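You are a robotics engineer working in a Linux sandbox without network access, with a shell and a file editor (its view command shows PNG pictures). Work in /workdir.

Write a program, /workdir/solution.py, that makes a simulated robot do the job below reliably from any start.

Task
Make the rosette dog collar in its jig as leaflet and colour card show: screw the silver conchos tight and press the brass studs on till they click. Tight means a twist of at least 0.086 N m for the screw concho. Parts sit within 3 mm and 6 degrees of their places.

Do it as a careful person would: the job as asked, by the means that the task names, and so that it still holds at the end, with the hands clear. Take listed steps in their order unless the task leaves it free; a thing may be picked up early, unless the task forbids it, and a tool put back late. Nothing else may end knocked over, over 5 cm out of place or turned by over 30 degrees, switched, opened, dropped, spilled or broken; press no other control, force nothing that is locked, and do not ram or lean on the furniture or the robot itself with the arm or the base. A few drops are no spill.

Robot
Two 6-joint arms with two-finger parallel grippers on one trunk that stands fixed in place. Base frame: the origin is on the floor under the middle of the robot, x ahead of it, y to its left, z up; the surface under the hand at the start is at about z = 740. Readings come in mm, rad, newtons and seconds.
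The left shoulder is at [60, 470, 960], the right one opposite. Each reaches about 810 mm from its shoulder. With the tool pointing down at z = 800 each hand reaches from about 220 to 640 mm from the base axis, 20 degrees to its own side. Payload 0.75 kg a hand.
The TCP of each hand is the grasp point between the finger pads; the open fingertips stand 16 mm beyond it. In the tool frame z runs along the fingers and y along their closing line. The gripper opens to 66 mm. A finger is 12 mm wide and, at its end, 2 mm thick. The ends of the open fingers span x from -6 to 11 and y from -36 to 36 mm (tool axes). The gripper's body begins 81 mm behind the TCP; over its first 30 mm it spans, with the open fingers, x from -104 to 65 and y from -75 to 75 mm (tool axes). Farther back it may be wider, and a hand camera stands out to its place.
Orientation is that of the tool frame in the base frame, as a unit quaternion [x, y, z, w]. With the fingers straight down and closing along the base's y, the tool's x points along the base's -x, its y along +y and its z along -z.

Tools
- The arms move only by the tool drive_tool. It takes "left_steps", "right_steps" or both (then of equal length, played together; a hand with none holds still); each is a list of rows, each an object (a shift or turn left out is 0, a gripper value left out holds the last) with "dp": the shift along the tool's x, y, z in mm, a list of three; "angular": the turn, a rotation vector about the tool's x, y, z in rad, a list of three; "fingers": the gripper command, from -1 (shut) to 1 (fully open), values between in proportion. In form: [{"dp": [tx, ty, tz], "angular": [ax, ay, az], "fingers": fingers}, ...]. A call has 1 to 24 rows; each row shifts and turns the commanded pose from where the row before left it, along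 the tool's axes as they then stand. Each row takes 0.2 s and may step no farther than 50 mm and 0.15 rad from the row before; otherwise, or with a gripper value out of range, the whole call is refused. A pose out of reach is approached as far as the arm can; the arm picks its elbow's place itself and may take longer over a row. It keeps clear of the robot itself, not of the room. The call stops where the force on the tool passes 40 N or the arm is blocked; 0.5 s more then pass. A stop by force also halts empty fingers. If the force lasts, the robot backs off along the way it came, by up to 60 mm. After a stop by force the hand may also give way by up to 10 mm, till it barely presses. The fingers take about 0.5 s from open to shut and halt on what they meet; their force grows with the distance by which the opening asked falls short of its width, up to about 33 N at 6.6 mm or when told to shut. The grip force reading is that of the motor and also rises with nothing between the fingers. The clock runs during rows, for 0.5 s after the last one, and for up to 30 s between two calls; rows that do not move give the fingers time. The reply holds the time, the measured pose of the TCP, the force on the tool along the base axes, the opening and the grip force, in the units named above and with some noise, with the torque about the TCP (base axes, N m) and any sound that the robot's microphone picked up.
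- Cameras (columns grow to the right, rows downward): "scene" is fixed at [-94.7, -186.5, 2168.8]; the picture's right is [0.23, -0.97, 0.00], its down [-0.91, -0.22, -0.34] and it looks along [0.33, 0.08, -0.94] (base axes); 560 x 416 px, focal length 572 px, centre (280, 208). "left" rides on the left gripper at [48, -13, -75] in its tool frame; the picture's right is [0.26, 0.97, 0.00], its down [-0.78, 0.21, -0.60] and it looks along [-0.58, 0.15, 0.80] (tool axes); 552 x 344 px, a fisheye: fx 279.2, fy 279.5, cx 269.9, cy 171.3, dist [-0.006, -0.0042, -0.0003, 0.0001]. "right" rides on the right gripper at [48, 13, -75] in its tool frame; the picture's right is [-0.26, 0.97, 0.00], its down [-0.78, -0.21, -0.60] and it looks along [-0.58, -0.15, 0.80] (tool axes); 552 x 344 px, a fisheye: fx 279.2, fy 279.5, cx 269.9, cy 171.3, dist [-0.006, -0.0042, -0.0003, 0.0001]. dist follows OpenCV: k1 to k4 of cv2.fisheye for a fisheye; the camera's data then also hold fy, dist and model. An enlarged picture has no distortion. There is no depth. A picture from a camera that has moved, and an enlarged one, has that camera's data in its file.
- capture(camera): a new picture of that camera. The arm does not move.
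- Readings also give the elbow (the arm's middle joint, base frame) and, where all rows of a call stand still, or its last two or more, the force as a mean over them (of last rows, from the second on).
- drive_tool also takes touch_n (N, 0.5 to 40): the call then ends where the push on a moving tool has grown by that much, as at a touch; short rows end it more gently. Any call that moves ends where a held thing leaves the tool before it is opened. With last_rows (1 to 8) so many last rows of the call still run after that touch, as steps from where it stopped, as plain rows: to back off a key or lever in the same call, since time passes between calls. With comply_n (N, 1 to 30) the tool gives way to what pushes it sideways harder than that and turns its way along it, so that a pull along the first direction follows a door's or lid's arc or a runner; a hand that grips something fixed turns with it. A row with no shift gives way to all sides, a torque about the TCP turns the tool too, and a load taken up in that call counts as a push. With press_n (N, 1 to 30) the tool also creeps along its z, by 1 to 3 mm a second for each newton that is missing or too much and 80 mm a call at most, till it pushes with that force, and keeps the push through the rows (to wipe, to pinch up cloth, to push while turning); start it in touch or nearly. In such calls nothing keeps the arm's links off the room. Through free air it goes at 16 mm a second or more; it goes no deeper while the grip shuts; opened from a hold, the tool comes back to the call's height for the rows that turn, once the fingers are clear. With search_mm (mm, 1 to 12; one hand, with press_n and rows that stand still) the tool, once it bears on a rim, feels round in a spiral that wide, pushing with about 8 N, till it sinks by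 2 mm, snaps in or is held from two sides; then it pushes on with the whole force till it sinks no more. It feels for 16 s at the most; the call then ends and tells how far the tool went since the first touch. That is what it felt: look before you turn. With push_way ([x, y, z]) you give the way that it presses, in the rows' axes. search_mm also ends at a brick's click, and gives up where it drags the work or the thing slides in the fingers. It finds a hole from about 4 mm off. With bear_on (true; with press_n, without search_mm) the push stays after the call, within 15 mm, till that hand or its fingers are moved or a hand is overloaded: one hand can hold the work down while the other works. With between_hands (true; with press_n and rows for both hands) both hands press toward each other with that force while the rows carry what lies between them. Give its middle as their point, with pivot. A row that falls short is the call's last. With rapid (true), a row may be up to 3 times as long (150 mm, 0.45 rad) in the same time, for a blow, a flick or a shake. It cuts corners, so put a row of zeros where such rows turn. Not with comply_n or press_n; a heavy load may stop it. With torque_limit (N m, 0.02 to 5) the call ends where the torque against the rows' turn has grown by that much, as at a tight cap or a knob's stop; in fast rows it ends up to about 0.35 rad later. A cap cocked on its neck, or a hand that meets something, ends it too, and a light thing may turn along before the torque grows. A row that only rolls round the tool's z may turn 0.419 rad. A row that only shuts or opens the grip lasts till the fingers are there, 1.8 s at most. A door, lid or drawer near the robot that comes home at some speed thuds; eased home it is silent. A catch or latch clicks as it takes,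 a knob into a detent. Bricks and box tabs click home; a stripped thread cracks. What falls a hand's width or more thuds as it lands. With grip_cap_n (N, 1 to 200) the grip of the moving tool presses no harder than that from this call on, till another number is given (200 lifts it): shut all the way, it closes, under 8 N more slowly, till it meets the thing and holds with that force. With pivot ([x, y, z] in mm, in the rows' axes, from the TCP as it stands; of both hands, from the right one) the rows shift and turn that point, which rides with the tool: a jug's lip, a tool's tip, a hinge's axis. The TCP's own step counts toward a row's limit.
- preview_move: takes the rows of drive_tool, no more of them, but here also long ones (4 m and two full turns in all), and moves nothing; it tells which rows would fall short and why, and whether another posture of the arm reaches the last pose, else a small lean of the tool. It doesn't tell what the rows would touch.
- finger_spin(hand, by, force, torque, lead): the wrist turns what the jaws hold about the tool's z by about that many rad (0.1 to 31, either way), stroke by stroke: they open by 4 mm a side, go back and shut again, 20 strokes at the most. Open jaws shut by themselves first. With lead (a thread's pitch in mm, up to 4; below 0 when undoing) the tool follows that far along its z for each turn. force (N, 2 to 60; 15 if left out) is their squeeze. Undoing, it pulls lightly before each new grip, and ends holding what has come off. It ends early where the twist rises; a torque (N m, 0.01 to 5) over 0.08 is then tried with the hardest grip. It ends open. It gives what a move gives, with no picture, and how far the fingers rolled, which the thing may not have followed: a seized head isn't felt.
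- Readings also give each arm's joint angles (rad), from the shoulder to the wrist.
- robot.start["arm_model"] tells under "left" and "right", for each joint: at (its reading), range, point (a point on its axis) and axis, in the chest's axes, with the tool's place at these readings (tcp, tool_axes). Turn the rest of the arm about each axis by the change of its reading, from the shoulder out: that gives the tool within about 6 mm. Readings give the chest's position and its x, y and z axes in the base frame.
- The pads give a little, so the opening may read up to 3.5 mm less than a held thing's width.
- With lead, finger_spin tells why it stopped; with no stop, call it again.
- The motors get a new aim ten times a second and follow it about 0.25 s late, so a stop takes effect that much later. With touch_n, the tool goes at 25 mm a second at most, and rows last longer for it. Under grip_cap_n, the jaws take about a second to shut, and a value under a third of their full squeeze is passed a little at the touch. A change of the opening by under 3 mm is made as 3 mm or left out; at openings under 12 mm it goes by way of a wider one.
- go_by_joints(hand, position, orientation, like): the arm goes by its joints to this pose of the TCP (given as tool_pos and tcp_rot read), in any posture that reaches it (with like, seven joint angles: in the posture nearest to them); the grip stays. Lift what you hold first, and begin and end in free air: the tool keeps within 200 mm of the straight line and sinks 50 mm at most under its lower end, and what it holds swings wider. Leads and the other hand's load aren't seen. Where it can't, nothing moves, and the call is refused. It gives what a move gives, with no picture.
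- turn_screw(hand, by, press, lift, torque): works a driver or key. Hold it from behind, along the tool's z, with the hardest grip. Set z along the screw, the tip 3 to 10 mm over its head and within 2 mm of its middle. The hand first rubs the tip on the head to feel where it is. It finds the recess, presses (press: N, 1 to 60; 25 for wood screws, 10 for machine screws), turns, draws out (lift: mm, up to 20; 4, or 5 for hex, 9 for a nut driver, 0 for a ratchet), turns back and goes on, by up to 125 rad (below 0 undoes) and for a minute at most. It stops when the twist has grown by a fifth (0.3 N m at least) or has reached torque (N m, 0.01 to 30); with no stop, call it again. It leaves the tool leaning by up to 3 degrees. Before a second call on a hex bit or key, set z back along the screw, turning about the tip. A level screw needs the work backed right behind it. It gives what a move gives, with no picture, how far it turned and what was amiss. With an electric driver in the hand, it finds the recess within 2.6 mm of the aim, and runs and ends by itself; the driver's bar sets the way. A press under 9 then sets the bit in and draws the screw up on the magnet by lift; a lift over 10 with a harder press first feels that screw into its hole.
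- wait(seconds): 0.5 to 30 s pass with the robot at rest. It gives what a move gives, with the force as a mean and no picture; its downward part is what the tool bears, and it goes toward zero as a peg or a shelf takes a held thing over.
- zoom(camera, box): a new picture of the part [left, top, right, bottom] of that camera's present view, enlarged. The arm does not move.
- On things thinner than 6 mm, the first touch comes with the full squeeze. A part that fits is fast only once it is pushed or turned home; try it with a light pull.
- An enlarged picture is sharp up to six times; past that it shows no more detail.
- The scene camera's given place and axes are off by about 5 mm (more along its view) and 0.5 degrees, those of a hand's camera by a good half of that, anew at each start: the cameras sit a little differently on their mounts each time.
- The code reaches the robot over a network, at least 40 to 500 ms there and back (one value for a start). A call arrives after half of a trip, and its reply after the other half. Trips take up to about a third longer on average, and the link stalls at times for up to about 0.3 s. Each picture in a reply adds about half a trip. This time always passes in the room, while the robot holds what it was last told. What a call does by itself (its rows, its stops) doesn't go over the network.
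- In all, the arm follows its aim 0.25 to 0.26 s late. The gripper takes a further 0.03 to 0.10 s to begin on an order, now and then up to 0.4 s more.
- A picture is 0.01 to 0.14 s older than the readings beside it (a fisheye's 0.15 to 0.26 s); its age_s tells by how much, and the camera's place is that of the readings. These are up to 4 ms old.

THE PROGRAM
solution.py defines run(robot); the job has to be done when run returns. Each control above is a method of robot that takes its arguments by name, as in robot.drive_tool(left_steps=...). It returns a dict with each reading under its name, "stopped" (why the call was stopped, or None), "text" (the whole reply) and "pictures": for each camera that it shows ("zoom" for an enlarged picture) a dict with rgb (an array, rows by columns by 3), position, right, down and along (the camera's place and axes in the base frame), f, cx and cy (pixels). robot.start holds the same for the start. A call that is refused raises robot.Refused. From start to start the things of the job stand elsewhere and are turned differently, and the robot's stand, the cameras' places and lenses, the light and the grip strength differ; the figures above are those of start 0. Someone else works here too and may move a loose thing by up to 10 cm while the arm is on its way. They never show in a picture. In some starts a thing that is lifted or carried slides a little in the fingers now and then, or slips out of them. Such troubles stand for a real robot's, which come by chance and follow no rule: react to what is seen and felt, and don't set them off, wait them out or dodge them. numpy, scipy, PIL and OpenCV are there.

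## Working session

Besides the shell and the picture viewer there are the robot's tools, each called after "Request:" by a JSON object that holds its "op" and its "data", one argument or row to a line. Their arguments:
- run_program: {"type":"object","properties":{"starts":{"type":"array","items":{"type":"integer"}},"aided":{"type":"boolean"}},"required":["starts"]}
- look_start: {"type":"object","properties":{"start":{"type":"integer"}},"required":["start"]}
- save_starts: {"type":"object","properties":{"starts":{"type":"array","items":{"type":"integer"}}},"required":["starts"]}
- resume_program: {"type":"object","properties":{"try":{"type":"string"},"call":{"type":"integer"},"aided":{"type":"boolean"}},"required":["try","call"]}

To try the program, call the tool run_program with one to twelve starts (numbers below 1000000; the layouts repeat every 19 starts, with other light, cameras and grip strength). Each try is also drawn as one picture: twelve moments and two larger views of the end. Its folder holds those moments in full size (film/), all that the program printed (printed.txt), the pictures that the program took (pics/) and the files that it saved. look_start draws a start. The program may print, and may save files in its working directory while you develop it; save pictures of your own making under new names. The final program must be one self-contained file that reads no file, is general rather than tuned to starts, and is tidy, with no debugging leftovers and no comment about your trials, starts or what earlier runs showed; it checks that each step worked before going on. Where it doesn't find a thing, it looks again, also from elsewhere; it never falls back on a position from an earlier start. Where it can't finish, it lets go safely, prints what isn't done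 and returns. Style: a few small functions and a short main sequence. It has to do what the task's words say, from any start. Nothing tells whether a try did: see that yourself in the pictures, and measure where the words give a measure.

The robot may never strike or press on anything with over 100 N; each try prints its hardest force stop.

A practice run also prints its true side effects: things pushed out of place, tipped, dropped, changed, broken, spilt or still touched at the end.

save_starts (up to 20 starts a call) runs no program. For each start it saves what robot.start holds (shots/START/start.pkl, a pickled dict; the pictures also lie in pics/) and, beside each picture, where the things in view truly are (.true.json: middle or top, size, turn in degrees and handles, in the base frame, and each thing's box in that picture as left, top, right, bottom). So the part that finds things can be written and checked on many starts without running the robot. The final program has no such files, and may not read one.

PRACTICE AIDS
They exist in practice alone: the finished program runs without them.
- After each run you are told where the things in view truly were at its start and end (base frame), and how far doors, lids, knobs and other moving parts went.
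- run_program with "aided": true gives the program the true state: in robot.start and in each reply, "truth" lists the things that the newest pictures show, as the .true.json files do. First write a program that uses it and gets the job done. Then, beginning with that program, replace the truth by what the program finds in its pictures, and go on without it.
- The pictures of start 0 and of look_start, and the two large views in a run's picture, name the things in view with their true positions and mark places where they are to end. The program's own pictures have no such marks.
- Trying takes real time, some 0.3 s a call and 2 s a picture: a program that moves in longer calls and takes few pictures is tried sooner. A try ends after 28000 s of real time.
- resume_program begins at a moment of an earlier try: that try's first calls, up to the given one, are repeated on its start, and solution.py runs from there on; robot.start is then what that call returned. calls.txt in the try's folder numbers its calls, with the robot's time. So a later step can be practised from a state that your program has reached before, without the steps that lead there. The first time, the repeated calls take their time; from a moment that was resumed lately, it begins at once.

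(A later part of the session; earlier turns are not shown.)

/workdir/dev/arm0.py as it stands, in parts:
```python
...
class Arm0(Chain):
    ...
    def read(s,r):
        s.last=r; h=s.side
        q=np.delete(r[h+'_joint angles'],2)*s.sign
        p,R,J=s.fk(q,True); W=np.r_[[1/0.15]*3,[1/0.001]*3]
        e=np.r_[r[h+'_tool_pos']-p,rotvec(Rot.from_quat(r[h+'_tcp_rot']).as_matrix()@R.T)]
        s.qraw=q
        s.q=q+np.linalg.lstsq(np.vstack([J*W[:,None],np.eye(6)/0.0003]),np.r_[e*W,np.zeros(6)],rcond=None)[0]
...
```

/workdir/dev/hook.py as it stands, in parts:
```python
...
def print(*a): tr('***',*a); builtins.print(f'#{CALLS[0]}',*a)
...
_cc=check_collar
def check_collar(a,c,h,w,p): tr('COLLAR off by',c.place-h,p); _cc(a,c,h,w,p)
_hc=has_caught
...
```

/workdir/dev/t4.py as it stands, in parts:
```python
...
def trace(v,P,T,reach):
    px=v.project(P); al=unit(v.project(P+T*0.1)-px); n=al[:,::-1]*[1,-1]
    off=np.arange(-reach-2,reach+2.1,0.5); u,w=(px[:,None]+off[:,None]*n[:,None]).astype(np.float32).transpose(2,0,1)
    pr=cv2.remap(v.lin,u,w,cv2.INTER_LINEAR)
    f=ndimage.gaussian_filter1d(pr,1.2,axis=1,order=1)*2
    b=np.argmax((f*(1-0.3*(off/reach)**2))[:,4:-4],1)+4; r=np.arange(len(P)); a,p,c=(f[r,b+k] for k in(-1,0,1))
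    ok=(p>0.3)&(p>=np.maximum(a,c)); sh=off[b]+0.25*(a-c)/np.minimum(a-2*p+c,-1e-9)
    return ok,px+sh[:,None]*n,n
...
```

Request:
{"op": "run_program", "data": {
  "starts": [88,89,90,91,92,93,94,95,96,97,98,99]
}}

```text
start 88: the program ran to its end; ended at 4111 s after 1620 calls; force stops 0; side effects: none; picture: runs/053_start88/film.png
truly, at the start (base frame, mm): face strap middle [488.0, 78.0, 756.0], turned -102.0 degrees; large leather rosette middle [504.0, 348.0, 760.0], turned -89.0 degrees; large leather rosette middle [506.0, 290.0, 760.0], turned -89.0 degrees; large leather rosette middle [503.0, 406.0, 760.0], turned -89.0 degrees; small leather rosette middle [446.0, 289.0, 760.0], turned -89.0 degrees; small leather rosette middle [443.0, 405.0, 760.0], turned -89.0 degrees; small leather rosette middle [444.0, 347.0, 760.0], turned -89.0 degrees; screw concho middle [415.0, 51.0, 745.0], turned -8.0 degrees; screw concho middle [393.0, -223.0, 745.0], turned -141.0 degrees; screw concho middle [490.0, -123.0, 745.0], turned -128.0 degrees; brass stud middle [376.0, 329.0, 746.0], turned 41.0 degrees; brass stud middle [407.0, 211.0, 746.0], turned 66.0 degrees; brass stud middle [398.0, -139.0, 746.0], turned 38.0 degrees; brass stud middle [468.0, -195.0, 746.0], turned -171.0 degrees; brass stud middle [623.0, -310.0, 746.0], turned 82.0 degrees; brass stud middle [507.0, -181.0, 746.0], turned 159.0 degrees
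truly, at the end (base frame, mm): face strap middle [587.0, 70.0, 758.0], turned -90.0 degrees; large leather rosette middle [588.0, 155.0, 762.0], turned -150.0 degrees; large leather rosette middle [587.0, 71.0, 762.0], turned -150.0 degrees; large leather rosette middle [587.0, -15.0, 762.0], turned 151.0 degrees; small leather rosette middle [588.0, 155.0, 767.0], turned -150.0 degrees; small leather rosette middle [587.0, 71.0, 767.0], turned -177.0 degrees; small leather rosette middle [587.0, -15.0, 767.0], turned 151.0 degrees; screw concho middle [587.0, 155.0, 774.0], turned -47.0 degrees; screw concho middle [587.0, -15.0, 774.0], turned -49.0 degrees; screw concho middle [587.0, 70.0, 774.0], turned -90.0 degrees; brass stud middle [587.0, 195.0, 766.0], turned 83.0 degrees; brass stud middle [587.0, 222.0, 766.0], turned 49.0 degrees; brass stud middle [587.0, 113.0, 766.0], turned 52.0 degrees; brass stud middle [587.0, 28.0, 766.0], turned -132.0 degrees; brass stud middle [587.0, -55.0, 766.0], turned 78.0 degrees; brass stud middle [587.0, -82.0, 766.0], turned 126.0 degrees
truly, parts that move: door lever turns from 0 (shut) to 40 (open) degrees: -0 at the start, -0 to -0 on the way, -0 at the end
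#661 concho on post 5: stopped in row 5 (right hand): the held thing left the tool; the commanded pose is now the measured one
#1620 The collar is done.
#1620 t 4110 cpu 433

start 89: the program ran to its end; ended at 2948 s after 1434 calls; force stops 0; side effects: none; picture: runs/053_start89/film.png
truly, at the start (base frame, mm): face strap middle [394.0, 108.0, 756.0], turned -85.0 degrees; large leather rosette middle [382.0, 413.0, 760.0], turned -82.0 degrees; large leather rosette middle [390.0, 355.0, 760.0], turned -82.0 degrees; large leather rosette middle [374.0, 470.0, 760.0], turned -82.0 degrees; small leather rosette middle [330.0, 347.0, 760.0], turned -82.0 degrees; small leather rosette middle [314.0, 462.0, 760.0], turned -82.0 degrees; small leather rosette middle [322.0, 405.0, 760.0], turned -82.0 degrees; screw concho middle [287.0, 18.0, 745.0], turned 73.0 degrees; screw concho middle [546.0, -229.0, 745.0], turned -146.0 degrees; screw concho middle [419.0, -274.0, 745.0], turned 112.0 degrees; brass stud middle [338.0, 73.0, 746.0], turned 42.0 degrees; brass stud middle [411.0, -103.0, 746.0], turned -168.0 degrees; brass stud middle [363.0, -137.0, 746.0], turned -141.0 degrees; brass stud middle [332.0, 168.0, 746.0], turned -54.0 degrees; brass stud middle [329.0, 281.0, 746.0], turned -69.0 degrees; brass stud middle [305.0, -160.0, 746.0], turned 122.0 degrees
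truly, at the end (base frame, mm): face strap middle [487.0, 70.0, 758.0], turned -90.0 degrees; large leather rosette middle [487.0, 155.0, 762.0], turned -119.0 degrees; large leather rosette middle [488.0, 71.0, 762.0], turned -149.0 degrees; large leather rosette middle [487.0, -14.0, 762.0], turned 151.0 degrees; small leather rosette middle [487.0, 70.0, 767.0], turned 180.0 degrees; small leather rosette middle [487.0, -14.0, 767.0], turned 179.0 degrees; screw concho middle [487.0, 155.0, 774.0], turned -148.0 degrees; screw concho middle [487.0, 70.0, 774.0], turned 161.0 degrees; screw concho middle [487.0, -15.0, 774.0], turned 143.0 degrees; brass stud middle [487.0, 28.0, 766.0], turned -118.0 degrees; brass stud middle [487.0, 222.0, 766.0], turned -59.0 degrees; brass stud middle [487.0, 113.0, 766.0], turned -115.0 degrees; brass stud middle [487.0, -55.0, 766.0], turned 78.0 degrees; door lever middle [714.0, 711.0, 1021.0], turned to -0.0 degrees (shut 0.0, open 40.0); letter h slug middle [452.0, -580.0, 751.0], turned -90.0 degrees; letter i slug middle [452.0, -635.0, 751.0], turned -90.0 degrees
truly, parts that move: door lever turns from 0 (shut) to 40 (open) degrees: -0 at the start, -0 to -0 on the way, -0 at the end; light switch rocker turns from -7 (shut) to 7 (open) degrees: 7 at the start, 7 to 7 on the way, 7 at the end
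#620 concho on post 5: the concho part has moved
#928 concho on post 7: the concho part is not where it was
#1434 The collar is done.
#1434 t 2948 cpu 426

start 90: the program ran to its end; ended at 3604 s after 1711 calls; force stops 0; side effects: none; picture: runs/053_start90/film.png
truly, at the start (base frame, mm): face strap middle [443.0, -25.0, 756.0], turned -93.0 degrees; large leather rosette middle [420.0, 322.0, 760.0], turned -92.0 degrees; large leather rosette middle [418.0, 264.0, 760.0], turned -92.0 degrees; large leather rosette middle [422.0, 380.0, 760.0], turned -92.0 degrees; small leather rosette middle [358.0, 266.0, 760.0], turned -92.0 degrees; small leather rosette middle [362.0, 381.0, 760.0], turned -92.0 degrees; small leather rosette middle [360.0, 323.0, 760.0], turned -92.0 degrees; screw concho middle [466.0, -264.0, 745.0], turned 61.0 degrees; screw concho middle [409.0, -254.0, 745.0], turned 143.0 degrees; screw concho middle [368.0, -334.0, 745.0], turned 165.0 degrees; brass stud middle [346.0, -83.0, 746.0], turned -111.0 degrees; brass stud middle [381.0, -66.0, 746.0], turned -140.0 degrees; brass stud middle [440.0, 191.0, 746.0], turned 177.0 degrees; brass stud middle [370.0, -17.0, 746.0], turned -160.0 degrees; brass stud middle [492.0, 34.0, 746.0], turned -85.0 degrees; brass stud middle [346.0, 113.0, 746.0], turned -36.0 degrees
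truly, at the end (base frame, mm): face strap middle [536.0, 20.0, 758.0], turned -90.0 degrees; large leather rosette middle [537.0, 105.0, 762.0], turned -152.0 degrees; large leather rosette middle [537.0, 21.0, 762.0], turned -31.0 degrees; large leather rosette middle [536.0, -66.0, 762.0], turned 151.0 degrees; small leather rosette middle [537.0, 105.0, 767.0], turned -121.0 degrees; small leather rosette middle [536.0, 20.0, 767.0], turned 150.0 degrees; small leather rosette middle [536.0, -66.0, 767.0], turned 151.0 degrees; screw concho middle [537.0, -65.0, 774.0], turned 91.0 degrees; screw concho middle [536.0, 20.0, 774.0], turned -159.0 degrees; screw concho middle [536.0, 105.0, 774.0], turned 102.0 degrees; brass stud middle [537.0, -23.0, 766.0], turned -156.0 degrees; brass stud middle [536.0, 62.0, 766.0], turned -125.0 degrees; brass stud middle [536.0, 172.0, 766.0], turned -160.0 degrees; brass stud middle [536.0, 145.0, 766.0], turned -136.0 degrees; brass stud middle [537.0, -105.0, 766.0], turned -106.0 degrees; brass stud middle [537.0, -133.0, 767.0], turned -10.0 degrees
#1426 stud on post 6: the stud on post 6 does not click
#1546 stud on post 9: the stud on post 9 does not click
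#1566 stud on post 9: the stud on post 9 does not click
#1585 stud on post 9: the stud on post 9 does not click
#1610 stud on post 9: the stud on post 9 does not click
#1636 stud on post 9: the stud on post 9 does not click
#1661 stud on post 9: the stud on post 9 does not click
#1684 stud on post 9: the stud on post 9 does not click
#1706 stud on post 9: the stud on post 9 does not click
#1711 Not done: stud on post 9, check of the collar in its jig
#1711 t 3604 cpu 424

start 91: the program ran to its end; ended at 3042 s after 1513 calls; force stops 0; side effects: none; picture: runs/053_start91/film.png
truly, at the start (base frame, mm): face strap middle [401.0, -15.0, 756.0], turned -89.0 degrees; large leather rosette middle [387.0, 296.0, 760.0], turned -92.0 degrees; large leather rosette middle [384.0, 238.0, 760.0], turned -92.0 degrees; large leather rosette middle [389.0, 354.0, 760.0], turned -92.0 degrees; small leather rosette middle [324.0, 240.0, 760.0], turned -92.0 degrees; small leather rosette middle [329.0, 356.0, 760.0], turned -92.0 degrees; small leather rosette middle [327.0, 298.0, 760.0], turned -92.0 degrees; screw concho middle [343.0, 140.0, 745.0], turned -76.0 degrees; screw concho middle [307.0, 74.0, 745.0], turned -157.0 degrees; screw concho middle [389.0, -331.0, 745.0], turned -26.0 degrees; brass stud middle [272.0, -60.0, 746.0], turned -29.0 degrees; brass stud middle [567.0, 289.0, 746.0], turned -54.0 degrees; brass stud middle [271.0, 300.0, 746.0], turned -82.0 degrees; brass stud middle [345.0, -159.0, 746.0], turned -1.0 degrees; brass stud middle [301.0, -303.0, 746.0], turned 42.0 degrees; brass stud middle [378.0, -215.0, 746.0], turned -154.0 degrees
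truly, at the end (base frame, mm): face strap middle [487.0, 19.0, 758.0], turned -90.0 degrees; large leather rosette middle [488.0, 105.0, 762.0], turned -123.0 degrees; large leather rosette middle [488.0, 20.0, 762.0], turned -149.0 degrees; large leather rosette middle [488.0, -64.0, 762.0], turned 152.0 degrees; small leather rosette middle [488.0, 105.0, 767.0], turned -60.0 degrees; small leather rosette middle [488.0, 20.0, 767.0], turned 149.0 degrees; small leather rosette middle [488.0, -64.0, 767.0], turned 152.0 degrees; screw concho middle [487.0, 105.0, 774.0], turned -140.0 degrees; screw concho middle [487.0, -65.0, 774.0], turned 54.0 degrees; screw concho middle [487.0, 20.0, 774.0], turned -136.0 degrees; brass stud middle [487.0, 172.0, 766.0], turned -2.0 degrees; brass stud middle [487.0, 63.0, 766.0], turned -80.0 degrees; brass stud middle [487.0, 145.0, 766.0], turned -17.0 degrees; brass stud middle [487.0, -22.0, 766.0], turned -48.0 degrees; brass stud middle [487.0, -132.0, 766.0], turned 11.0 degrees; brass stud middle [487.0, -105.0, 766.0], turned -92.0 degrees
#1382 stud on post 6: the stud part has moved
#1387 stud on post 6: the stud part is not where it was
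#1513 The collar is done.
#1513 t 3042 cpu 425

start 92: the program ran to its end; ended at 2828 s after 1429 calls; force stops 0; side effects: none; picture: runs/053_start92/film.png
truly, at the start (base frame, mm): face strap middle [405.0, 26.0, 756.0], turned -94.0 degrees; large leather rosette middle [396.0, 356.0, 760.0], turned -90.0 degrees; large leather rosette middle [396.0, 298.0, 760.0], turned -90.0 degrees; large leather rosette middle [397.0, 414.0, 760.0], turned -90.0 degrees; small leather rosette middle [336.0, 298.0, 760.0], turned -90.0 degrees; small leather rosette middle [337.0, 414.0, 760.0], turned -90.0 degrees; small leather rosette middle [336.0, 356.0, 760.0], turned -90.0 degrees; screw concho middle [459.0, -328.0, 745.0], turned -21.0 degrees; screw concho middle [454.0, -276.0, 745.0], turned 6.0 degrees; screw concho middle [325.0, 34.0, 745.0], turned 124.0 degrees; brass stud middle [295.0, 196.0, 746.0], turned -29.0 degrees; brass stud middle [340.0, 172.0, 746.0], turned 98.0 degrees; brass stud middle [429.0, -208.0, 746.0], turned 67.0 degrees; brass stud middle [355.0, -212.0, 746.0], turned 70.0 degrees; brass stud middle [341.0, -132.0, 746.0], turned -5.0 degrees; brass stud middle [302.0, -128.0, 746.0], turned 137.0 degrees
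truly, at the end (base frame, mm): face strap middle [488.0, 19.0, 758.0], turned -90.0 degrees; large leather rosette middle [487.0, 104.0, 762.0], turned -149.0 degrees; large leather rosette middle [487.0, 19.0, 762.0], turned -149.0 degrees; large leather rosette middle [488.0, -66.0, 762.0], turned 152.0 degrees; small leather rosette middle [487.0, 104.0, 767.0], turned -149.0 degrees; small leather rosette middle [486.0, 20.0, 767.0], turned -180.0 degrees; small leather rosette middle [487.0, -65.0, 767.0], turned 180.0 degrees; screw concho middle [487.0, 20.0, 774.0], turned 45.0 degrees; screw concho middle [487.0, -65.0, 774.0], turned 20.0 degrees; screw concho middle [487.0, 105.0, 774.0], turned 56.0 degrees; brass stud middle [487.0, 172.0, 766.0], turned -48.0 degrees; brass stud middle [487.0, 145.0, 766.0], turned 71.0 degrees; brass stud middle [487.0, -105.0, 766.0], turned 82.0 degrees; brass stud middle [487.0, -132.0, 766.0], turned 46.0 degrees; brass stud middle [487.0, -23.0, 766.0], turned -41.0 degrees; brass stud middle [487.0, 62.0, 766.0], turned 154.0 degrees
#1357 stud on post 8: the stud on post 8 does not click
#1429 The collar is done.
#1429 t 2828 cpu 411

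start 93: the program ran to its end; ended at 3304 s after 1599 calls; force stops 0; side effects: none; picture: runs/053_start93/film.png
truly, at the start (base frame, mm): face strap middle [360.0, -70.0, 756.0], turned -88.0 degrees; large leather rosette middle [345.0, 243.0, 760.0], turned -95.0 degrees; large leather rosette middle [340.0, 185.0, 760.0], turned -95.0 degrees; large leather rosette middle [350.0, 301.0, 760.0], turned -95.0 degrees; small leather rosette middle [280.0, 190.0, 760.0], turned -95.0 degrees; small leather rosette middle [290.0, 306.0, 760.0], turned -95.0 degrees; small leather rosette middle [285.0, 248.0, 760.0], turned -95.0 degrees; screw concho middle [245.0, -384.0, 745.0], turned 23.0 degrees; screw concho middle [235.0, -323.0, 745.0], turned -82.0 degrees; screw concho middle [287.0, -97.0, 745.0], turned 25.0 degrees; brass stud middle [258.0, 5.0, 746.0], turned 83.0 degrees; brass stud middle [290.0, 93.0, 746.0], turned 145.0 degrees; brass stud middle [265.0, -30.0, 746.0], turned -51.0 degrees; brass stud middle [299.0, -305.0, 746.0], turned 140.0 degrees; brass stud middle [353.0, -487.0, 746.0], turned 101.0 degrees; brass stud middle [293.0, -197.0, 746.0], turned 53.0 degrees
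truly, at the end (base frame, mm): face strap middle [437.0, -80.0, 758.0], turned -90.0 degrees; large leather rosette middle [437.0, 4.0, 762.0], turned -149.0 degrees; large leather rosette middle [437.0, -80.0, 762.0], turned -178.0 degrees; large leather rosette middle [438.0, -166.0, 762.0], turned -179.0 degrees; small leather rosette middle [438.0, 4.0, 767.0], turned -59.0 degrees; small leather rosette middle [437.0, -80.0, 767.0], turned -178.0 degrees; small leather rosette middle [437.0, -166.0, 767.0], turned -123.0 degrees; screw concho middle [438.0, -80.0, 774.0], turned 78.0 degrees; screw concho middle [438.0, -165.0, 774.0], turned -47.0 degrees; screw concho middle [438.0, 5.0, 774.0], turned 67.0 degrees; brass stud middle [438.0, 45.0, 766.0], turned 120.0 degrees; brass stud middle [438.0, -38.0, 766.0], turned 129.0 degrees; brass stud middle [438.0, 72.0, 766.0], turned -28.0 degrees; brass stud middle [438.0, -123.0, 766.0], turned 178.0 degrees; brass stud middle [438.0, -232.0, 766.0], turned 171.0 degrees; brass stud middle [438.0, -205.0, 766.0], turned 63.0 degrees
#120 face strap: the part does not find its post
#1599 The collar is done.
#1599 t 3304 cpu 432

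start 94: the program ran to its end; ended at 3731 s after 1688 calls; force stops 0; side effects: none; picture: runs/053_start94/film.png
truly, at the start (base frame, mm): face strap middle [404.0, 11.0, 756.0], turned -90.0 degrees; large leather rosette middle [364.0, 305.0, 760.0], turned -86.0 degrees; large leather rosette middle [369.0, 247.0, 760.0], turned -86.0 degrees; large leather rosette middle [360.0, 362.0, 760.0], turned -86.0 degrees; small leather rosette middle [309.0, 242.0, 760.0], turned -86.0 degrees; small leather rosette middle [300.0, 358.0, 760.0], turned -86.0 degrees; small leather rosette middle [305.0, 300.0, 760.0], turned -86.0 degrees; screw concho middle [381.0, -236.0, 745.0], turned -52.0 degrees; screw concho middle [336.0, -245.0, 745.0], turned -141.0 degrees; screw concho middle [493.0, -286.0, 745.0], turned -99.0 degrees; brass stud middle [288.0, 89.0, 746.0], turned -147.0 degrees; brass stud middle [346.0, -177.0, 746.0], turned -144.0 degrees; brass stud middle [360.0, 24.0, 746.0], turned -78.0 degrees; brass stud middle [306.0, -57.0, 746.0], turned -13.0 degrees; brass stud middle [320.0, 115.0, 746.0], turned -179.0 degrees; brass stud middle [296.0, -101.0, 746.0], turned 22.0 degrees
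truly, at the end (base frame, mm): face strap middle [487.0, 21.0, 758.0], turned -90.0 degrees; large leather rosette middle [487.0, 105.0, 762.0], turned -120.0 degrees; large leather rosette middle [487.0, 20.0, 762.0], turned -152.0 degrees; large leather rosette middle [487.0, -64.0, 762.0], turned 148.0 degrees; small leather rosette middle [487.0, 105.0, 767.0], turned -123.0 degrees; small leather rosette middle [487.0, 20.0, 767.0], turned 178.0 degrees; small leather rosette middle [486.0, -64.0, 767.0], turned 149.0 degrees; screw concho middle [487.0, 20.0, 774.0], turned -12.0 degrees; screw concho middle [487.0, 105.0, 774.0], turned -53.0 degrees; screw concho middle [487.0, -65.0, 774.0], turned -150.0 degrees; brass stud middle [487.0, 172.0, 766.0], turned -94.0 degrees; brass stud middle [487.0, -132.0, 766.0], turned -180.0 degrees; brass stud middle [487.0, -22.0, 766.0], turned -104.0 degrees; brass stud middle [487.0, 63.0, 766.0], turned 7.0 degrees; brass stud middle [487.0, 145.0, 766.0], turned -147.0 degrees; brass stud middle [487.0, -105.0, 766.0], turned -15.0 degrees
#325 concho on post 3: the concho part has moved
#330 concho on post 3: the concho part is not where it was
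#1266 stud on post 1: the stud on post 1 does not click
#1612 stud on post 9: the stud on post 9 does not click
#1650 stud on post 9: the stud on post 9 does not click
#1688 The collar is done.
#1688 t 3731 cpu 431

start 95: the program ran to its end; ended at 3574 s after 1617 calls; force stops 0; side effects: none; picture: runs/053_start95/film.png
truly, at the start (base frame, mm): face strap middle [429.0, -84.0, 756.0], turned -83.0 degrees; large leather rosette middle [447.0, 282.0, 760.0], turned -101.0 degrees; large leather rosette middle [436.0, 225.0, 760.0], turned -101.0 degrees; large leather rosette middle [458.0, 339.0, 760.0], turned -101.0 degrees; small leather rosette middle [377.0, 237.0, 760.0], turned -101.0 degrees; small leather rosette middle [399.0, 350.0, 760.0], turned -101.0 degrees; small leather rosette middle [388.0, 293.0, 760.0], turned -101.0 degrees; screw concho middle [481.0, -343.0, 745.0], turned 40.0 degrees; screw concho middle [416.0, -291.0, 745.0], turned 136.0 degrees; screw concho middle [365.0, -263.0, 745.0], turned -39.0 degrees; brass stud middle [386.0, 126.0, 746.0], turned -35.0 degrees; brass stud middle [319.0, 48.0, 746.0], turned 32.0 degrees; brass stud middle [347.0, -219.0, 746.0], turned -170.0 degrees; brass stud middle [494.0, -410.0, 746.0], turned -100.0 degrees; brass stud middle [372.0, -59.0, 746.0], turned -155.0 degrees; brass stud middle [355.0, -416.0, 746.0], turned 139.0 degrees
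truly, at the end (base frame, mm): face strap middle [537.0, -29.0, 758.0], turned -90.0 degrees; large leather rosette middle [537.0, 56.0, 762.0], turned -150.0 degrees; large leather rosette middle [538.0, -29.0, 762.0], turned -59.0 degrees; large leather rosette middle [537.0, -115.0, 762.0], turned -149.0 degrees; small leather rosette middle [537.0, 56.0, 767.0], turned -61.0 degrees; small leather rosette middle [538.0, -30.0, 767.0], turned 146.0 degrees; small leather rosette middle [537.0, -115.0, 767.0], turned -121.0 degrees; screw concho middle [537.0, -114.0, 774.0], turned 42.0 degrees; screw concho middle [537.0, 56.0, 774.0], turned 35.0 degrees; screw concho middle [537.0, -29.0, 774.0], turned -149.0 degrees; brass stud middle [537.0, 96.0, 766.0], turned 14.0 degrees; brass stud middle [537.0, 123.0, 766.0], turned 86.0 degrees; brass stud middle [537.0, -72.0, 766.0], turned 136.0 degrees; brass stud middle [538.0, -181.0, 766.0], turned -57.0 degrees; brass stud middle [537.0, 13.0, 766.0], turned -127.0 degrees; brass stud middle [537.0, -154.0, 766.0], turned -174.0 degrees
#1617 The collar is done.
#1617 t 3574 cpu 423

start 96: the program ran to its end; ended at 3031 s after 1408 calls; force stops 0; side effects: none; picture: runs/053_start96/film.png
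truly, at the start (base frame, mm): face strap middle [342.0, 31.0, 756.0], turned -88.0 degrees; large leather rosette middle [342.0, 311.0, 760.0], turned -103.0 degrees; large leather rosette middle [329.0, 255.0, 760.0], turned -103.0 degrees; large leather rosette middle [356.0, 368.0, 760.0], turned -103.0 degrees; small leather rosette middle [271.0, 269.0, 760.0], turned -103.0 degrees; small leather rosette middle [297.0, 382.0, 760.0], turned -103.0 degrees; small leather rosette middle [284.0, 325.0, 760.0], turned -103.0 degrees; screw concho middle [317.0, -243.0, 745.0], turned 10.0 degrees; screw concho middle [411.0, -391.0, 745.0], turned -170.0 degrees; screw concho middle [280.0, -202.0, 745.0], turned 30.0 degrees; brass stud middle [468.0, 367.0, 746.0], turned -83.0 degrees; brass stud middle [391.0, -47.0, 746.0], turned -108.0 degrees; brass stud middle [261.0, -14.0, 746.0], turned 43.0 degrees; brass stud middle [359.0, -166.0, 746.0], turned -148.0 degrees; brass stud middle [240.0, 151.0, 746.0], turned -132.0 degrees; brass stud middle [284.0, 151.0, 746.0], turned -114.0 degrees
truly, at the end (base frame, mm): face strap middle [438.0, 20.0, 758.0], turned -90.0 degrees; large leather rosette middle [438.0, 105.0, 762.0], turned -152.0 degrees; large leather rosette middle [437.0, 20.0, 762.0], turned -147.0 degrees; large leather rosette middle [438.0, -65.0, 762.0], turned 149.0 degrees; small leather rosette middle [438.0, 105.0, 767.0], turned -152.0 degrees; small leather rosette middle [437.0, 20.0, 767.0], turned -180.0 degrees; small leather rosette middle [437.0, -64.0, 767.0], turned 152.0 degrees; screw concho middle [437.0, 20.0, 774.0], turned 41.0 degrees; screw concho middle [437.0, 105.0, 774.0], turned -93.0 degrees; screw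 concho middle [437.0, -65.0, 774.0], turned 58.0 degrees; brass stud middle [437.0, 63.0, 766.0], turned -130.0 degrees; brass stud middle [437.0, 145.0, 766.0], turned -66.0 degrees; brass stud middle [437.0, 172.0, 766.0], turned 78.0 degrees; brass stud middle [437.0, -22.0, 766.0], turned -114.0 degrees; door lever middle [664.0, 661.0, 1021.0], turned to -0.0 degrees (shut 0.0, open 40.0); letter h slug middle [402.0, -630.0, 751.0], turned -90.0 degrees
truly, parts that move: door lever turns from 0 (shut) to 40 (open) degrees: -0 at the start, -0 to -0 on the way, -0 at the end; light switch rocker turns from -7 (shut) to 7 (open) degrees: 7 at the start, 7 to 7 on the way, 7 at the end
#1408 The collar is done.
#1408 t 3031 cpu 413

start 97: the program ran to its end; ended at 3803 s after 1564 calls; force stops 0; side effects: none; picture: runs/053_start97/film.png
truly, at the start (base frame, mm): face strap middle [507.0, 35.0, 756.0], turned -87.0 degrees; large leather rosette middle [489.0, 305.0, 760.0], turned -92.0 degrees; large leather rosette middle [488.0, 247.0, 760.0], turned -92.0 degrees; large leather rosette middle [491.0, 363.0, 760.0], turned -92.0 degrees; small leather rosette middle [428.0, 249.0, 760.0], turned -92.0 degrees; small leather rosette middle [431.0, 365.0, 760.0], turned -92.0 degrees; small leather rosette middle [429.0, 307.0, 760.0], turned -92.0 degrees; screw concho middle [412.0, -36.0, 745.0], turned -126.0 degrees; screw concho middle [428.0, -282.0, 745.0], turned 111.0 degrees; screw concho middle [596.0, -427.0, 745.0], turned 110.0 degrees; brass stud middle [430.0, 45.0, 746.0], turned 66.0 degrees; brass stud middle [610.0, 303.0, 746.0], turned -113.0 degrees; brass stud middle [451.0, 177.0, 746.0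], turned 142.0 degrees; brass stud middle [529.0, -201.0, 746.0], turned 125.0 degrees; brass stud middle [606.0, -277.0, 746.0], turned 8.0 degrees; brass stud middle [494.0, -177.0, 746.0], turned 156.0 degrees
truly, at the end (base frame, mm): face strap middle [586.0, 20.0, 758.0], turned -90.0 degrees; large leather rosette middle [587.0, 105.0, 762.0], turned -151.0 degrees; large leather rosette middle [587.0, 20.0, 762.0], turned -180.0 degrees; large leather rosette middle [586.0, -66.0, 762.0], turned -147.0 degrees; small leather rosette middle [587.0, 105.0, 767.0], turned -61.0 degrees; small leather rosette middle [586.0, 19.0, 767.0], turned -180.0 degrees; small leather rosette middle [586.0, -66.0, 767.0], turned -147.0 degrees; screw concho middle [587.0, 105.0, 774.0], turned -140.0 degrees; screw concho middle [587.0, -65.0, 774.0], turned 172.0 degrees; screw concho middle [587.0, 20.0, 774.0], turned -180.0 degrees; brass stud middle [587.0, 172.0, 766.0], turned 91.0 degrees; brass stud middle [587.0, 145.0, 766.0], turned -125.0 degrees; brass stud middle [587.0, 62.0, 766.0], turned 92.0 degrees; brass stud middle [587.0, -23.0, 766.0], turned 96.0 degrees; brass stud middle [587.0, -105.0, 766.0], turned 6.0 degrees; brass stud middle [587.0, -132.0, 766.0], turned 101.0 degrees
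#1317 stud on post 2: the stud on post 2 does not click
#1564 The collar is done.
#1564 t 3803 cpu 429

start 98: the program ran to its end; ended at 3085 s after 1450 calls; force stops 0; side effects: none; picture: runs/053_start98/film.png
truly, at the start (base frame, mm): face strap middle [439.0, -31.0, 756.0], turned -89.0 degrees; large leather rosette middle [443.0, 244.0, 760.0], turned -114.0 degrees; large leather rosette middle [419.0, 191.0, 760.0], turned -114.0 degrees; large leather rosette middle [466.0, 297.0, 760.0], turned -114.0 degrees; small leather rosette middle [364.0, 215.0, 760.0], turned -114.0 degrees; small leather rosette middle [411.0, 321.0, 760.0], turned -114.0 degrees; small leather rosette middle [388.0, 268.0, 760.0], turned -114.0 degrees; screw concho middle [343.0, -168.0, 745.0], turned 134.0 degrees; screw concho middle [383.0, -110.0, 745.0], turned 17.0 degrees; screw concho middle [422.0, -335.0, 745.0], turned -161.0 degrees; brass stud middle [386.0, -47.0, 746.0], turned 87.0 degrees; brass stud middle [396.0, -222.0, 746.0], turned 108.0 degrees; brass stud middle [551.0, 246.0, 746.0], turned -37.0 degrees; brass stud middle [470.0, -318.0, 746.0], turned 118.0 degrees; brass stud middle [430.0, -282.0, 746.0], turned 13.0 degrees; brass stud middle [371.0, -332.0, 746.0], turned -75.0 degrees
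truly, at the end (base frame, mm): face strap middle [536.0, -31.0, 758.0], turned -90.0 degrees; large leather rosette middle [537.0, 55.0, 762.0], turned -178.0 degrees; large leather rosette middle [537.0, -29.0, 762.0], turned -58.0 degrees; large leather rosette middle [537.0, -115.0, 762.0], turned -179.0 degrees; small leather rosette middle [537.0, 55.0, 767.0], turned -59.0 degrees; small leather rosette middle [537.0, -29.0, 767.0], turned 151.0 degrees; small leather rosette middle [537.0, -115.0, 767.0], turned -150.0 degrees; screw concho middle [537.0, 55.0, 774.0], turned 145.0 degrees; screw concho middle [537.0, -115.0, 774.0], turned 28.0 degrees; screw concho middle [537.0, -30.0, 774.0], turned -103.0 degrees; brass stud middle [537.0, 95.0, 766.0], turned 100.0 degrees; brass stud middle [537.0, -72.0, 766.0], turned 64.0 degrees; brass stud middle [537.0, 122.0, 766.0], turned -60.0 degrees; brass stud middle [537.0, -155.0, 766.0], turned 112.0 degrees; brass stud middle [537.0, 13.0, 766.0], turned 108.0 degrees; brass stud middle [537.0, -182.0, 766.0], turned -99.0 degrees
truly, parts that move: door lever turns from 0 (shut) to 40 (open) degrees: -0 at the start, -0 to -0 on the way, -0 at the end
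#372 concho on post 3: the concho part is not where it was
#374 concho on post 3: the concho part is not where it was
#1450 The collar is done.
#1450 t 3085 cpu 424

start 99: the program ran to its end; ended at 2732 s after 1321 calls; force stops 0; side effects: none; picture: runs/053_start99/film.png
truly, at the start (base frame, mm): face strap middle [352.0, 57.0, 756.0], turned -96.0 degrees; large leather rosette middle [340.0, 410.0, 760.0], turned -80.0 degrees; large leather rosette middle [351.0, 352.0, 760.0], turned -80.0 degrees; large leather rosette middle [330.0, 467.0, 760.0], turned -80.0 degrees; small leather rosette middle [292.0, 342.0, 760.0], turned -80.0 degrees; small leather rosette middle [271.0, 456.0, 760.0], turned -80.0 degrees; small leather rosette middle [281.0, 399.0, 760.0], turned -80.0 degrees; screw concho middle [258.0, 29.0, 745.0], turned -152.0 degrees; screw concho middle [300.0, -222.0, 745.0], turned 14.0 degrees; screw concho middle [362.0, -307.0, 745.0], turned -158.0 degrees; brass stud middle [228.0, 91.0, 746.0], turned -57.0 degrees; brass stud middle [288.0, 264.0, 746.0], turned 21.0 degrees; brass stud middle [268.0, -115.0, 746.0], turned -39.0 degrees; brass stud middle [232.0, 136.0, 746.0], turned -96.0 degrees; brass stud middle [362.0, -172.0, 746.0], turned 168.0 degrees; collar strap middle [437.0, 62.0, 763.0], turned -90.0 degrees
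truly, at the end (base frame, mm): face strap middle [438.0, 70.0, 758.0], turned -90.0 degrees; large leather rosette middle [438.0, 155.0, 762.0], turned -121.0 degrees; large leather rosette middle [438.0, 70.0, 762.0], turned -120.0 degrees; large leather rosette middle [437.0, -14.0, 762.0], turned 180.0 degrees; small leather rosette middle [438.0, 155.0, 767.0], turned -121.0 degrees; small leather rosette middle [437.0, 70.0, 767.0], turned 178.0 degrees; small leather rosette middle [437.0, -14.0, 767.0], turned 179.0 degrees; screw concho middle [437.0, 156.0, 774.0], turned -10.0 degrees; screw concho middle [437.0, -14.0, 774.0], turned 38.0 degrees; screw concho middle [437.0, 71.0, 774.0], turned -87.0 degrees; brass stud middle [437.0, 196.0, 766.0], turned -11.0 degrees; brass stud middle [437.0, 113.0, 766.0], turned -19.0 degrees; brass stud middle [437.0, -54.0, 766.0], turned -69.0 degrees; brass stud middle [437.0, -81.0, 766.0], turned 30.0 degrees; brass stud middle [437.0, 223.0, 766.0], turned -54.0 degrees; brass stud middle [437.0, 28.0, 766.0], turned -134.0 degrees
#1321 The collar is done.
#1321 t 2732 cpu 410
```

```bash
cd /workdir; awk '/===== stud on post 9/,0' runs/053_start90/trace.txt | grep -v "settle\|d \[ *-\?0\. *-\?0\. " | cut -c1-110 | head -90; grep -h "COLLAR.* 1.7" runs/053_*/trace.txt | awk '{printf "%s ", $0; if (NR%2==0) print ""}' | sed 's/COLLAR off by//g'
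```

```text
#1485 ===== stud on post 9 t 3260 cpu 411
#1490 sight stud fish [347.64 114.15 739.86] d [-0.2   0.27 -0.14] yaw 0.0 c 0.94
#1493 level 8 right h 75 l 35 [-0.37 -0.01 -1.8 ]
#1493 post [ 537.67 -131.96  762.6 ] d [ 0.92 -1.17  0.  ] c 0.78
#1496 sight stud fish [346.86 114.05 739.95] d [ 0.47 -0.1  -0.05] yaw 0.0 c 0.94
#1499 sight stud zoom [346.52 113.99 738.69] d [-0.34 -0.05 -1.25] yaw 0.0 c 0.98
#1504 lower by 2.3 in 3 [0.35 0.92 0.38]
#1510 sight stud zoom [ 536.36 -131.76  770.11] d [ 0.   -0.42  0.11] yaw 0.0 c 0.42
#1518 lower by 8.8 in 5 [0.78 1.14 3.19]
#1518 thread end [ 0.78  1.14 -2.81]
#1519 bear 6 [ 538.32 -129.81  761.9 ] [3.6, 0.1, 12.0]
#1520 bear 10 [ 538.38 -130.08  761.7 ] [2.8, 1.6, 13.3]
#1521 bear 14 [ 536.83 -131.26  758.49] [-0.7, 0.9, 16.2]
#1528 level 8 right h 87 l 35 [ 0.07 -0.02 -2.1 ]
#1528 sight stud zoom [ 538.09 -131.35  760.  ] d [ 0.91 -0.54  0.2 ] yaw 0.0 c 0.93
#1536 lower by 5.9 in 3 [0.01 1.65 0.49]
#1543 lower by 6.2 in 6 [-0.45  1.77  0.72]
#1544 bear 6 [ 536.92 -128.3   769.05] [-5.3, 0.3, 8.9]
#1545 bear 10 [ 536.24 -127.42  767.9 ] [-4.1, 1.6, 11.2]
#1546 *** stud on post 9: the stud on post 9 does not click
#1552 level 8 right h 87 l 35 [-0.47  0.01 -1.8 ]
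#1552 sight stud zoom [ 537.42 -132.8   761.86] d [ 0.78 -2.02  1.76] yaw 0.0 c 0.91
#1552 sight stud zoom [ 537.45 -132.82  760.47] d [ 0.02 -0.02 -1.39] yaw 0.0 c 0.92
#1562 lower by 5.4 in 5 [0.21 0.78 0.72]
#1563 bear 6 [ 537.21 -129.99  769.76] [7.3, 2.8, 8.7]
#1564 bear 10 [ 536.89 -129.48  769.65] [1.5, 2.8, 12.5]
#1565 bear 14 [ 536.59 -128.22  768.1 ] [11.6, 8.1, 13.0]
#1566 *** stud on post 9: the stud on post 9 does not click
#1572 level 8 right h 87 l 35 [-0.88 -0.   -1.8 ]
#1572 sight stud zoom [ 536.98 -132.39  761.86] d [ 0.74 -1.6   1.76] yaw 0.0 c 0.91
#1572 sight stud zoom [ 537.   -132.41  760.15] d [ 0.02 -0.02 -1.72] yaw 0.0 c 0.92
#1582 lower by 6.0 in 5 [0.01 0.89 1.38]
#1583 bear 6 [ 536.47 -129.83  770.29] [1.6, 2.1, 8.0]
#1584 bear 10 [ 532.05 -126.45  767.34] [3.9, 5.7, 11.3]
#1585 *** stud on post 9: the stud on post 9 does not click
#1591 level 8 right h 87 l 35 [-1.16 -0.   -2.1 ]
#1591 sight stud zoom [ 536.58 -132.73  761.56] d [ 0.63 -1.94  1.76] yaw 0.0 c 0.91
#1591 sight stud zoom [ 536.61 -132.75  759.85] d [ 0.02 -0.03 -1.72] yaw 0.0 c 0.93
#1600 lower by 6.0 in 5 [-0.06  1.87  1.29]
#1607 lower by 5.9 in 5 [-0.24  1.81  1.83]
#1608 bear 6 [ 536.12 -130.14  770.43] [7.5, 3.6, 8.4]
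#1609 bear 10 [ 532.2  -126.67  767.75] [1.5, 4.1, 10.5]
#1610 *** stud on post 9: the stud on post 9 does not click
#1616 level 8 right h 87 l 35 [-0.88  0.   -1.5 ]
#1616 sight stud zoom [ 536.91 -132.75  762.16] d [ 0.67 -1.97  1.76] yaw 0.0 c 0.91
#1616 sight stud zoom [ 536.93 -132.78  760.56] d [ 0.02 -0.02 -1.61] yaw 0.0 c 0.92
#1625 lower by 5.6 in 6 [0.48 1.55 0.46]
#1632 lower by 5.6 in 5 [0.33 1.01 1.03]
#1633 bear 6 [ 536.95 -130.45  770.19] [3.6, 2.0, 9.5]
#1634 bear 10 [ 536.48 -130.25  770.01] [4.3, 2.6, 13.0]
#1635 bear 14 [ 529.97 -124.92  765.83] [4.3, 6.1, 14.3]
#1636 *** stud on post 9: the stud on post 9 does not click
#1642 level 8 right h 87 l 35 [-1.03  0.   -1.8 ]
#1642 sight stud zoom [ 537.09 -132.49  760.21] d [ 1.   -1.71  0.11] yaw 0.0 c 0.92
#1651 lower by 6.1 in 5 [-0.55  1.82  0.41]
#1658 lower by 5.7 in 6 [0.49 1.71 1.24]
#1659 bear 6 [ 536.61 -129.33  769.5 ] [8.0, 4.5, 9.3]
#1660 bear 10 [ 536.03 -128.38  768.54] [1.4, 2.5, 11.8]
#1661 *** stud on post 9: the stud on post 9 does not click
#1667 level 8 right h 87 l 35 [-0.98  0.   -1.5 ]
#1667 sight stud zoom [ 536.78 -132.64  762.16] d [ 0.65 -1.86  1.76] yaw 0.0 c 0.91
#1667 sight stud zoom [ 536.83 -132.64  760.45] d [ 0.04  0.   -1.72] yaw 0.0 c 0.92
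#1675 lower by 6.2 in 5 [0.16 1.26 1.01]
#1682 lower by 5.9 in 5 [0.62 1.2  1.22]
#1683 bear 6 [ 535.56 -128.71  769.78] [6.0, 3.9, 8.2]
#1684 *** stud on post 9: the stud on post 9 does not click
#1690 level 8 right h 87 l 35 [-0.88 -0.   -1.8 ]
#1690 sight stud zoom [ 537.11 -132.52  761.86] d [ 0.88 -1.72  1.76] yaw 0.0 c 0.91
#1690 sight stud zoom [ 537.15 -132.54  760.4 ] d [ 0.04 -0.02 -1.46] yaw 0.0 c 0.93
#1698 lower by 5.8 in 5 [-0.92  1.47  1.05]
#1704 lower by 6.2 in 5 [-0.07  1.39  1.19]
#1705 bear 6 [ 535.75 -128.63  769.82] [-3.2, 1.3, 8.8]
#1706 *** stud on post 9: the stud on post 9 does not click
#1709 ===== clearing the hands t 3594 cpu 424
#1711 *** Not done: stud on post 9, check of the collar in its jig
#1711 *** t 3604 cpu 424
#1610  [ 0.18  0.04 -6.18] 1.7 #1617  [ 0.44  0.53 -4.91] 1.7 
#1425  [ 0.34  0.58 -4.72] 1.7 #1432  [-0.19  0.   -5.48] 1.7 
#1503  [ 0.34  0.3  -5.45] 1.7 #1510  [ 0.11  1.3  -6.41] 1.7 
#1419  [-0.12  0.28 -3.59] 1.7 #1426  [ 0.57 -0.2  -5.93] 1.7 
#1591  [ 0.4  -0.13 -3.61] 1.7 #1597  [ 0.28 -0.03 -7.42] 1.7 
#1678  [-0.56  0.53 -5.12] 1.7 #1686  [-0.43  0.56 -2.52] 1.7 
#1608  [ 0.4   0.72 -4.93] 1.7 #1615  [ 0.44  0.54 -6.37] 1.7 
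#1397  [ 0.36  0.28 -4.5 ] 1.7 #1405  [ 0.66  0.32 -5.01] 1.7 
#1554  [-0.57 -0.06 -4.52] 1.7 #1562  [-0.35 -0.27 -4.8 ] 1.7 
#1440  [ 0.04  0.05 -4.03] 1.7 #1447  [ 0.75 -0.   -7.03] 1.7 
#1311  [-0.08  0.43 -5.01] 1.7 #1318  [ 0.57  0.09 -2.24] 1.7 
```

```bash
cd /workdir; cat > dev/t60.py <<'E'
import glob,re,numpy as np,sys
np.set_printoptions(precision=1,suppress=True,linewidth=200,sign=' ',floatmode='fixed')
vec=lambda s:np.array(s.split(),float)
rows=[]
for d in sorted(sum((glob.glob(f'/workdir/runs/{p}_*') for p in sys.argv[1:]),[])):
    for blk in open(d+'/trace.txt').read().split('=====')[1:]:
        if not blk.startswith(' stud'): continue
        for part in blk.split(' level ')[1:]:
            L=part.splitlines()
            if ' post [' in part or not any('sight stud zoom' in l for l in L[1:3]): continue
            side,h=L[0].split()[1],np.radians(float(L[0].split()[3]))
            stud=vec(re.findall(r'\[(.*?)\]',[l for l in L if 'sight stud zoom' in l][1])[0])
            R=np.array([[np.cos(h),np.sin(h),0],[-np.sin(h),np.cos(h),0],[0,0,1]])
            s=[]; 
            for l in L:
                if 'lower by' in l and not s: first=vec(re.findall(r'\[(.*?)\]',l)[0]); s.append('L%s'%(R@first+[1.5,0,-3]))
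                if ' bear ' in l: s.append('%s%s'%(l.split()[2],R@(vec(re.findall(r'\[(.*?)\]',l)[0])-stud-[0,0,12])))
                if 'snap' in l: s.append('SNAP')
            rows.append((('SNAP' in s),d[-7:],side[0],int(round(np.degrees(h))),blk.split()[3],s))
for r in sorted(rows,key=lambda r:r[0]): print(*r[1:5],*r[5])
E
python3 dev/t60.py 046 049 052 053 | sed 's/\[ /[/g; s/  / /g' | cut -c1-150
```

```text
start66 r 21 6 L[3.2 -0.3 -1.6] 6[0.2 0.1 -1.7] 10[-0.7 -0.4 -2.2]
start64 r 90 8 L[3.5 1.1 -1.0] 6[2.5 0.2 -0.9] 10[5.9 4.1 -3.7]
start71 r 87 9 L[2.5 -0.5 2.6] 6[0.8 -0.5 2.4] 10[0.3 -0.5 1.8] 14[-0.7 -0.4 1.2]
start71 r 87 9 L[3.0 0.4 -1.7] 6[2.7 0.6 -2.0] 10[5.2 3.7 -4.2]
start90 r 18 6 L[2.7 -0.0 -1.5] 6[0.6 -0.2 -2.3] 10[-0.4 -0.6 -2.9]
start90 r 87 9 L[3.1 0.1 -2.5] 6[3.0 1.3 -3.0] 10[3.8 2.1 -4.1]
start90 r 87 9 L[2.3 -0.2 -2.3] 6[2.8 0.4 -2.7] 10[3.3 0.7 -2.8] 14[4.5 1.1 -4.4]
start90 r 87 9 L[2.4 0.0 -1.6] 6[2.5 0.7 -1.9] 10[5.7 5.3 -4.8]
start90 r 87 9 L[3.4 0.2 -1.7] 6[2.6 0.6 -1.4] 10[5.8 4.7 -4.1]
start90 r 87 9 L[3.1 -0.4 -2.5] 6[2.3 0.1 -2.4] 10[2.5 0.6 -2.5] 14[7.5 7.4 -6.7]
start90 r 87 9 L[3.3 0.6 -2.6] 6[3.1 0.6 -2.7] 10[4.0 1.3 -3.7]
start90 r 87 9 L[2.8 -0.1 -2.0] 6[3.9 1.5 -2.7]
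start90 r 87 9 L[2.9 1.0 -1.9] 6[3.8 1.6 -2.6]
start92 r -21 8 L[2.4 0.1 -2.5] 6[4.5 -1.0 -4.0]
start94 l 39 1 L[4.8 0.5 -3.7] 6[1.6 -0.1 -2.7] 10[5.8 2.0 -5.4]
start94 r 99 9 L[1.9 -1.7 -1.2] 6[1.2 -0.7 -1.2] 10[0.1 -0.8 -2.0] 14[-0.4 -1.1 -2.5]
start94 r 99 9 L[1.8 -1.6 -1.0] 6[1.5 0.3 -0.7] 10[0.1 0.0 -1.5] 14[-1.1 -0.0 -2.5]
start97 l 3 2 L[3.1 0.5 -1.4] 6[1.5 0.1 -1.6] 10[0.7 0.6 -2.3] 14[0.3 0.8 -2.3] 18[-0.1 0.9 -2.5]
start54 l 36 1 L[3.3 -0.0 -2.1] 6[1.5 -1.0 -1.7] 10[1.5 -0.9 -1.9] SNAP 14[1.1 -0.6 -2.9]
start54 l 6 4 L[2.7 0.7 -1.6] 6[2.1 0.1 -1.7] 10[2.1 0.7 -1.8] SNAP 14[2.0 1.2 -2.7]
start54 r 9 6 L[2.2 0.1 -1.9] 6[2.0 -0.3 -2.1] 10[1.8 -0.7 -2.7] SNAP 14[1.5 -1.0 -3.6]
start54 r -21 8 L[2.1 0.6 -1.3] 6[2.2 0.3 -1.7] SNAP 10[2.1 0.3 -2.9]
start54 r 96 9 L[1.9 -0.9 -0.7] 6[2.3 -1.3 -1.1] 10[2.2 -1.3 -1.3] SNAP 14[1.5 -1.1 -2.3]
start56 l 39 1 L[1.9 -0.4 -1.7] 6[2.0 -0.3 -2.0] 10[1.9 -0.2 -2.4] SNAP 14[1.7 0.2 -3.6]
start56 l 30 2 L[2.7 -0.1 -1.9] 6[1.6 -0.9 -1.9] 10[1.6 -0.4 -2.5] SNAP 14[1.5 -0.7 -3.5]
start56 l 9 4 L[3.2 1.2 -1.9] 6[1.0 0.2 -1.6] SNAP 10[0.6 0.7 -3.1]
start56 r -18 8 L[2.3 1.2 -0.9] 6[2.0 0.5 -1.7] SNAP 10[1.8 0.1 -2.7]
start65 l 12 1 L[2.6 0.1 -1.5] 6[1.3 -0.4 -1.0] 10[1.4 -0.1 -1.4] 14[0.6 0.3 -1.9] 18[0.4 0.7 -2.0] SNAP
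start65 l 0 2 L[2.0 0.5 -2.2] 6[1.8 0.8 -2.2] 10[1.6 1.1 -2.1] SNAP 14[1.2 1.5 -3.1]
start65 l -51 4 L[2.2 0.5 -2.0] 6[1.9 0.5 -2.2] 10[1.6 0.5 -2.4] SNAP 14[0.0 0.2 -3.3]
start65 r 27 6 L[2.0 -0.3 -1.3] 6[1.8 -0.9 -2.0] SNAP 10[0.8 -0.9 -2.6]
start66 r 21 6 L[3.0 0.0 -1.4] 6[0.8 -0.4 -1.8] SNAP 10[0.4 -0.7 -2.4]
start64 l -87 1 L[2.5 0.6 -1.2] 6[1.7 -0.2 -1.8] 10[1.6 -0.3 -2.0] SNAP 14[1.6 -0.2 -3.3]
start64 l -84 2 L[2.1 0.4 -2.1] 6[1.9 0.2 -2.3] SNAP 10[1.2 -0.3 -3.4]
start64 l -69 4 L[2.2 0.3 -1.7] 6[1.7 0.2 -2.1] SNAP 10[1.1 -0.0 -3.3]
start64 r 6 6 L[3.2 -0.1 -1.1] 6[2.0 -0.0 -1.2] SNAP 10[1.1 -0.4 -2.3]
start64 r 90 8 L[3.4 -0.7 -0.7] SNAP 6[0.5 -0.7 -1.3]
start64 r 93 9 L[4.6 0.9 -2.4] 6[1.6 -0.1 -1.1] 10[1.6 0.2 -1.3] SNAP 14[1.3 0.1 -2.2]
start71 l 24 1 L[2.8 0.1 -1.9] 6[1.4 -0.2 -1.8] 10[1.4 0.3 -2.2] SNAP 14[1.9 0.6 -3.1]
start71 r 18 6 L[2.5 -0.1 -1.9] 6[2.7 -0.5 -1.9] 10[2.7 -0.8 -2.4] SNAP 14[1.5 -0.9 -3.0]
start71 r 87 9 L[3.0 0.1 -1.9] 6[1.7 -0.1 -2.0] 10[2.3 -0.1 -2.2] SNAP 14[2.3 0.1 -3.4]
start88 l -12 4 L[2.9 0.6 -1.4] 6[1.2 0.8 -1.4] SNAP 10[0.3 1.6 -1.9]
start88 l -27 6 L[2.4 1.3 -1.5] 6[1.7 1.4 -1.6] 10[1.6 1.9 -1.8] SNAP 14[1.3 2.3 -1.9]
start90 l -90 1 L[5.0 -1.4 -2.0] 6[1.0 0.2 -1.5] SNAP 10[0.5 0.3 -2.5]
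start90 l -87 2 L[1.7 0.6 -1.1] 6[2.0 0.4 -2.1] SNAP 10[1.7 0.6 -2.7]
start90 l -12 4 L[2.2 0.2 -1.6] 6[1.7 0.6 -1.9] SNAP 10[1.5 1.1 -2.0]
start90 r 18 6 L[3.0 0.2 -1.6] 6[1.5 -0.3 -2.0] 10[0.9 -0.4 -2.2] SNAP 14[0.3 -0.7 -3.1]
start92 l 36 1 L[2.2 -1.1 -1.4] 6[1.1 -0.2 -2.1] SNAP 10[0.9 0.3 -2.9]
start92 r 9 6 L[2.4 -0.3 -2.5] 6[2.3 -0.7 -3.0] 10[2.0 -1.0 -3.1] SNAP 14[1.4 -1.7 -3.9]
start92 r -21 8 L[2.7 0.2 -2.4] 6[1.6 0.3 -2.3] 10[1.5 0.2 -2.7] SNAP 14[1.3 0.6 -3.9]
start94 l 39 1 L[2.2 -0.7 -2.3] 6[2.4 -0.8 -2.5] SNAP 10[2.0 -0.6 -3.7]
start94 l 33 2 L[2.1 -1.0 -1.8] 6[1.2 0.6 -2.8] 10[1.0 0.8 -3.0] SNAP 14[0.9 0.8 -4.3]
start94 l 9 4 L[2.3 -0.8 -2.2] 6[1.4 0.4 -2.6] SNAP 10[1.0 1.0 -3.8]
start94 r 9 6 L[2.4 0.0 -2.2] 6[2.4 -0.3 -2.7] SNAP 10[1.8 -0.6 -3.7]
start94 r -18 8 L[3.8 -0.4 -2.3] 6[1.1 0.2 -2.2] SNAP 10[0.5 0.1 -3.0]
start94 r 99 9 L[1.7 -1.0 -1.0] 6[1.5 -1.0 -1.2] 10[1.5 -1.1 -1.8] 14[0.9 -1.3 -2.2] SNAP 18[0.3 -1.7 -3.1]
start97 l 15 1 L[2.3 0.1 -1.1] 6[2.1 0.6 -1.5] SNAP 10[2.0 0.7 -2.5]
start97 l 3 2 L[3.6 0.2 -2.0] 6[1.5 0.3 -1.7] SNAP 10[1.0 1.1 -2.6]
start97 l -18 4 L[2.2 0.6 -1.6] 6[1.8 0.9 -1.9] SNAP 10[1.2 1.2 -2.8]
start97 r 51 6 L[2.2 0.8 -1.2] 6[2.0 1.1 -1.6] 10[1.8 1.0 -1.6] SNAP 14[0.3 0.8 -2.6]
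start97 r 57 8 L[2.7 0.5 -1.3] 6[1.3 0.8 -1.5] 10[0.8 0.8 -1.4] SNAP 14[0.5 0.7 -2.2]
start97 r 6 9 L[3.3 -0.2 -1.2] 6[1.6 -0.3 -0.8] SNAP 10[0.8 -1.0 -2.0]
```

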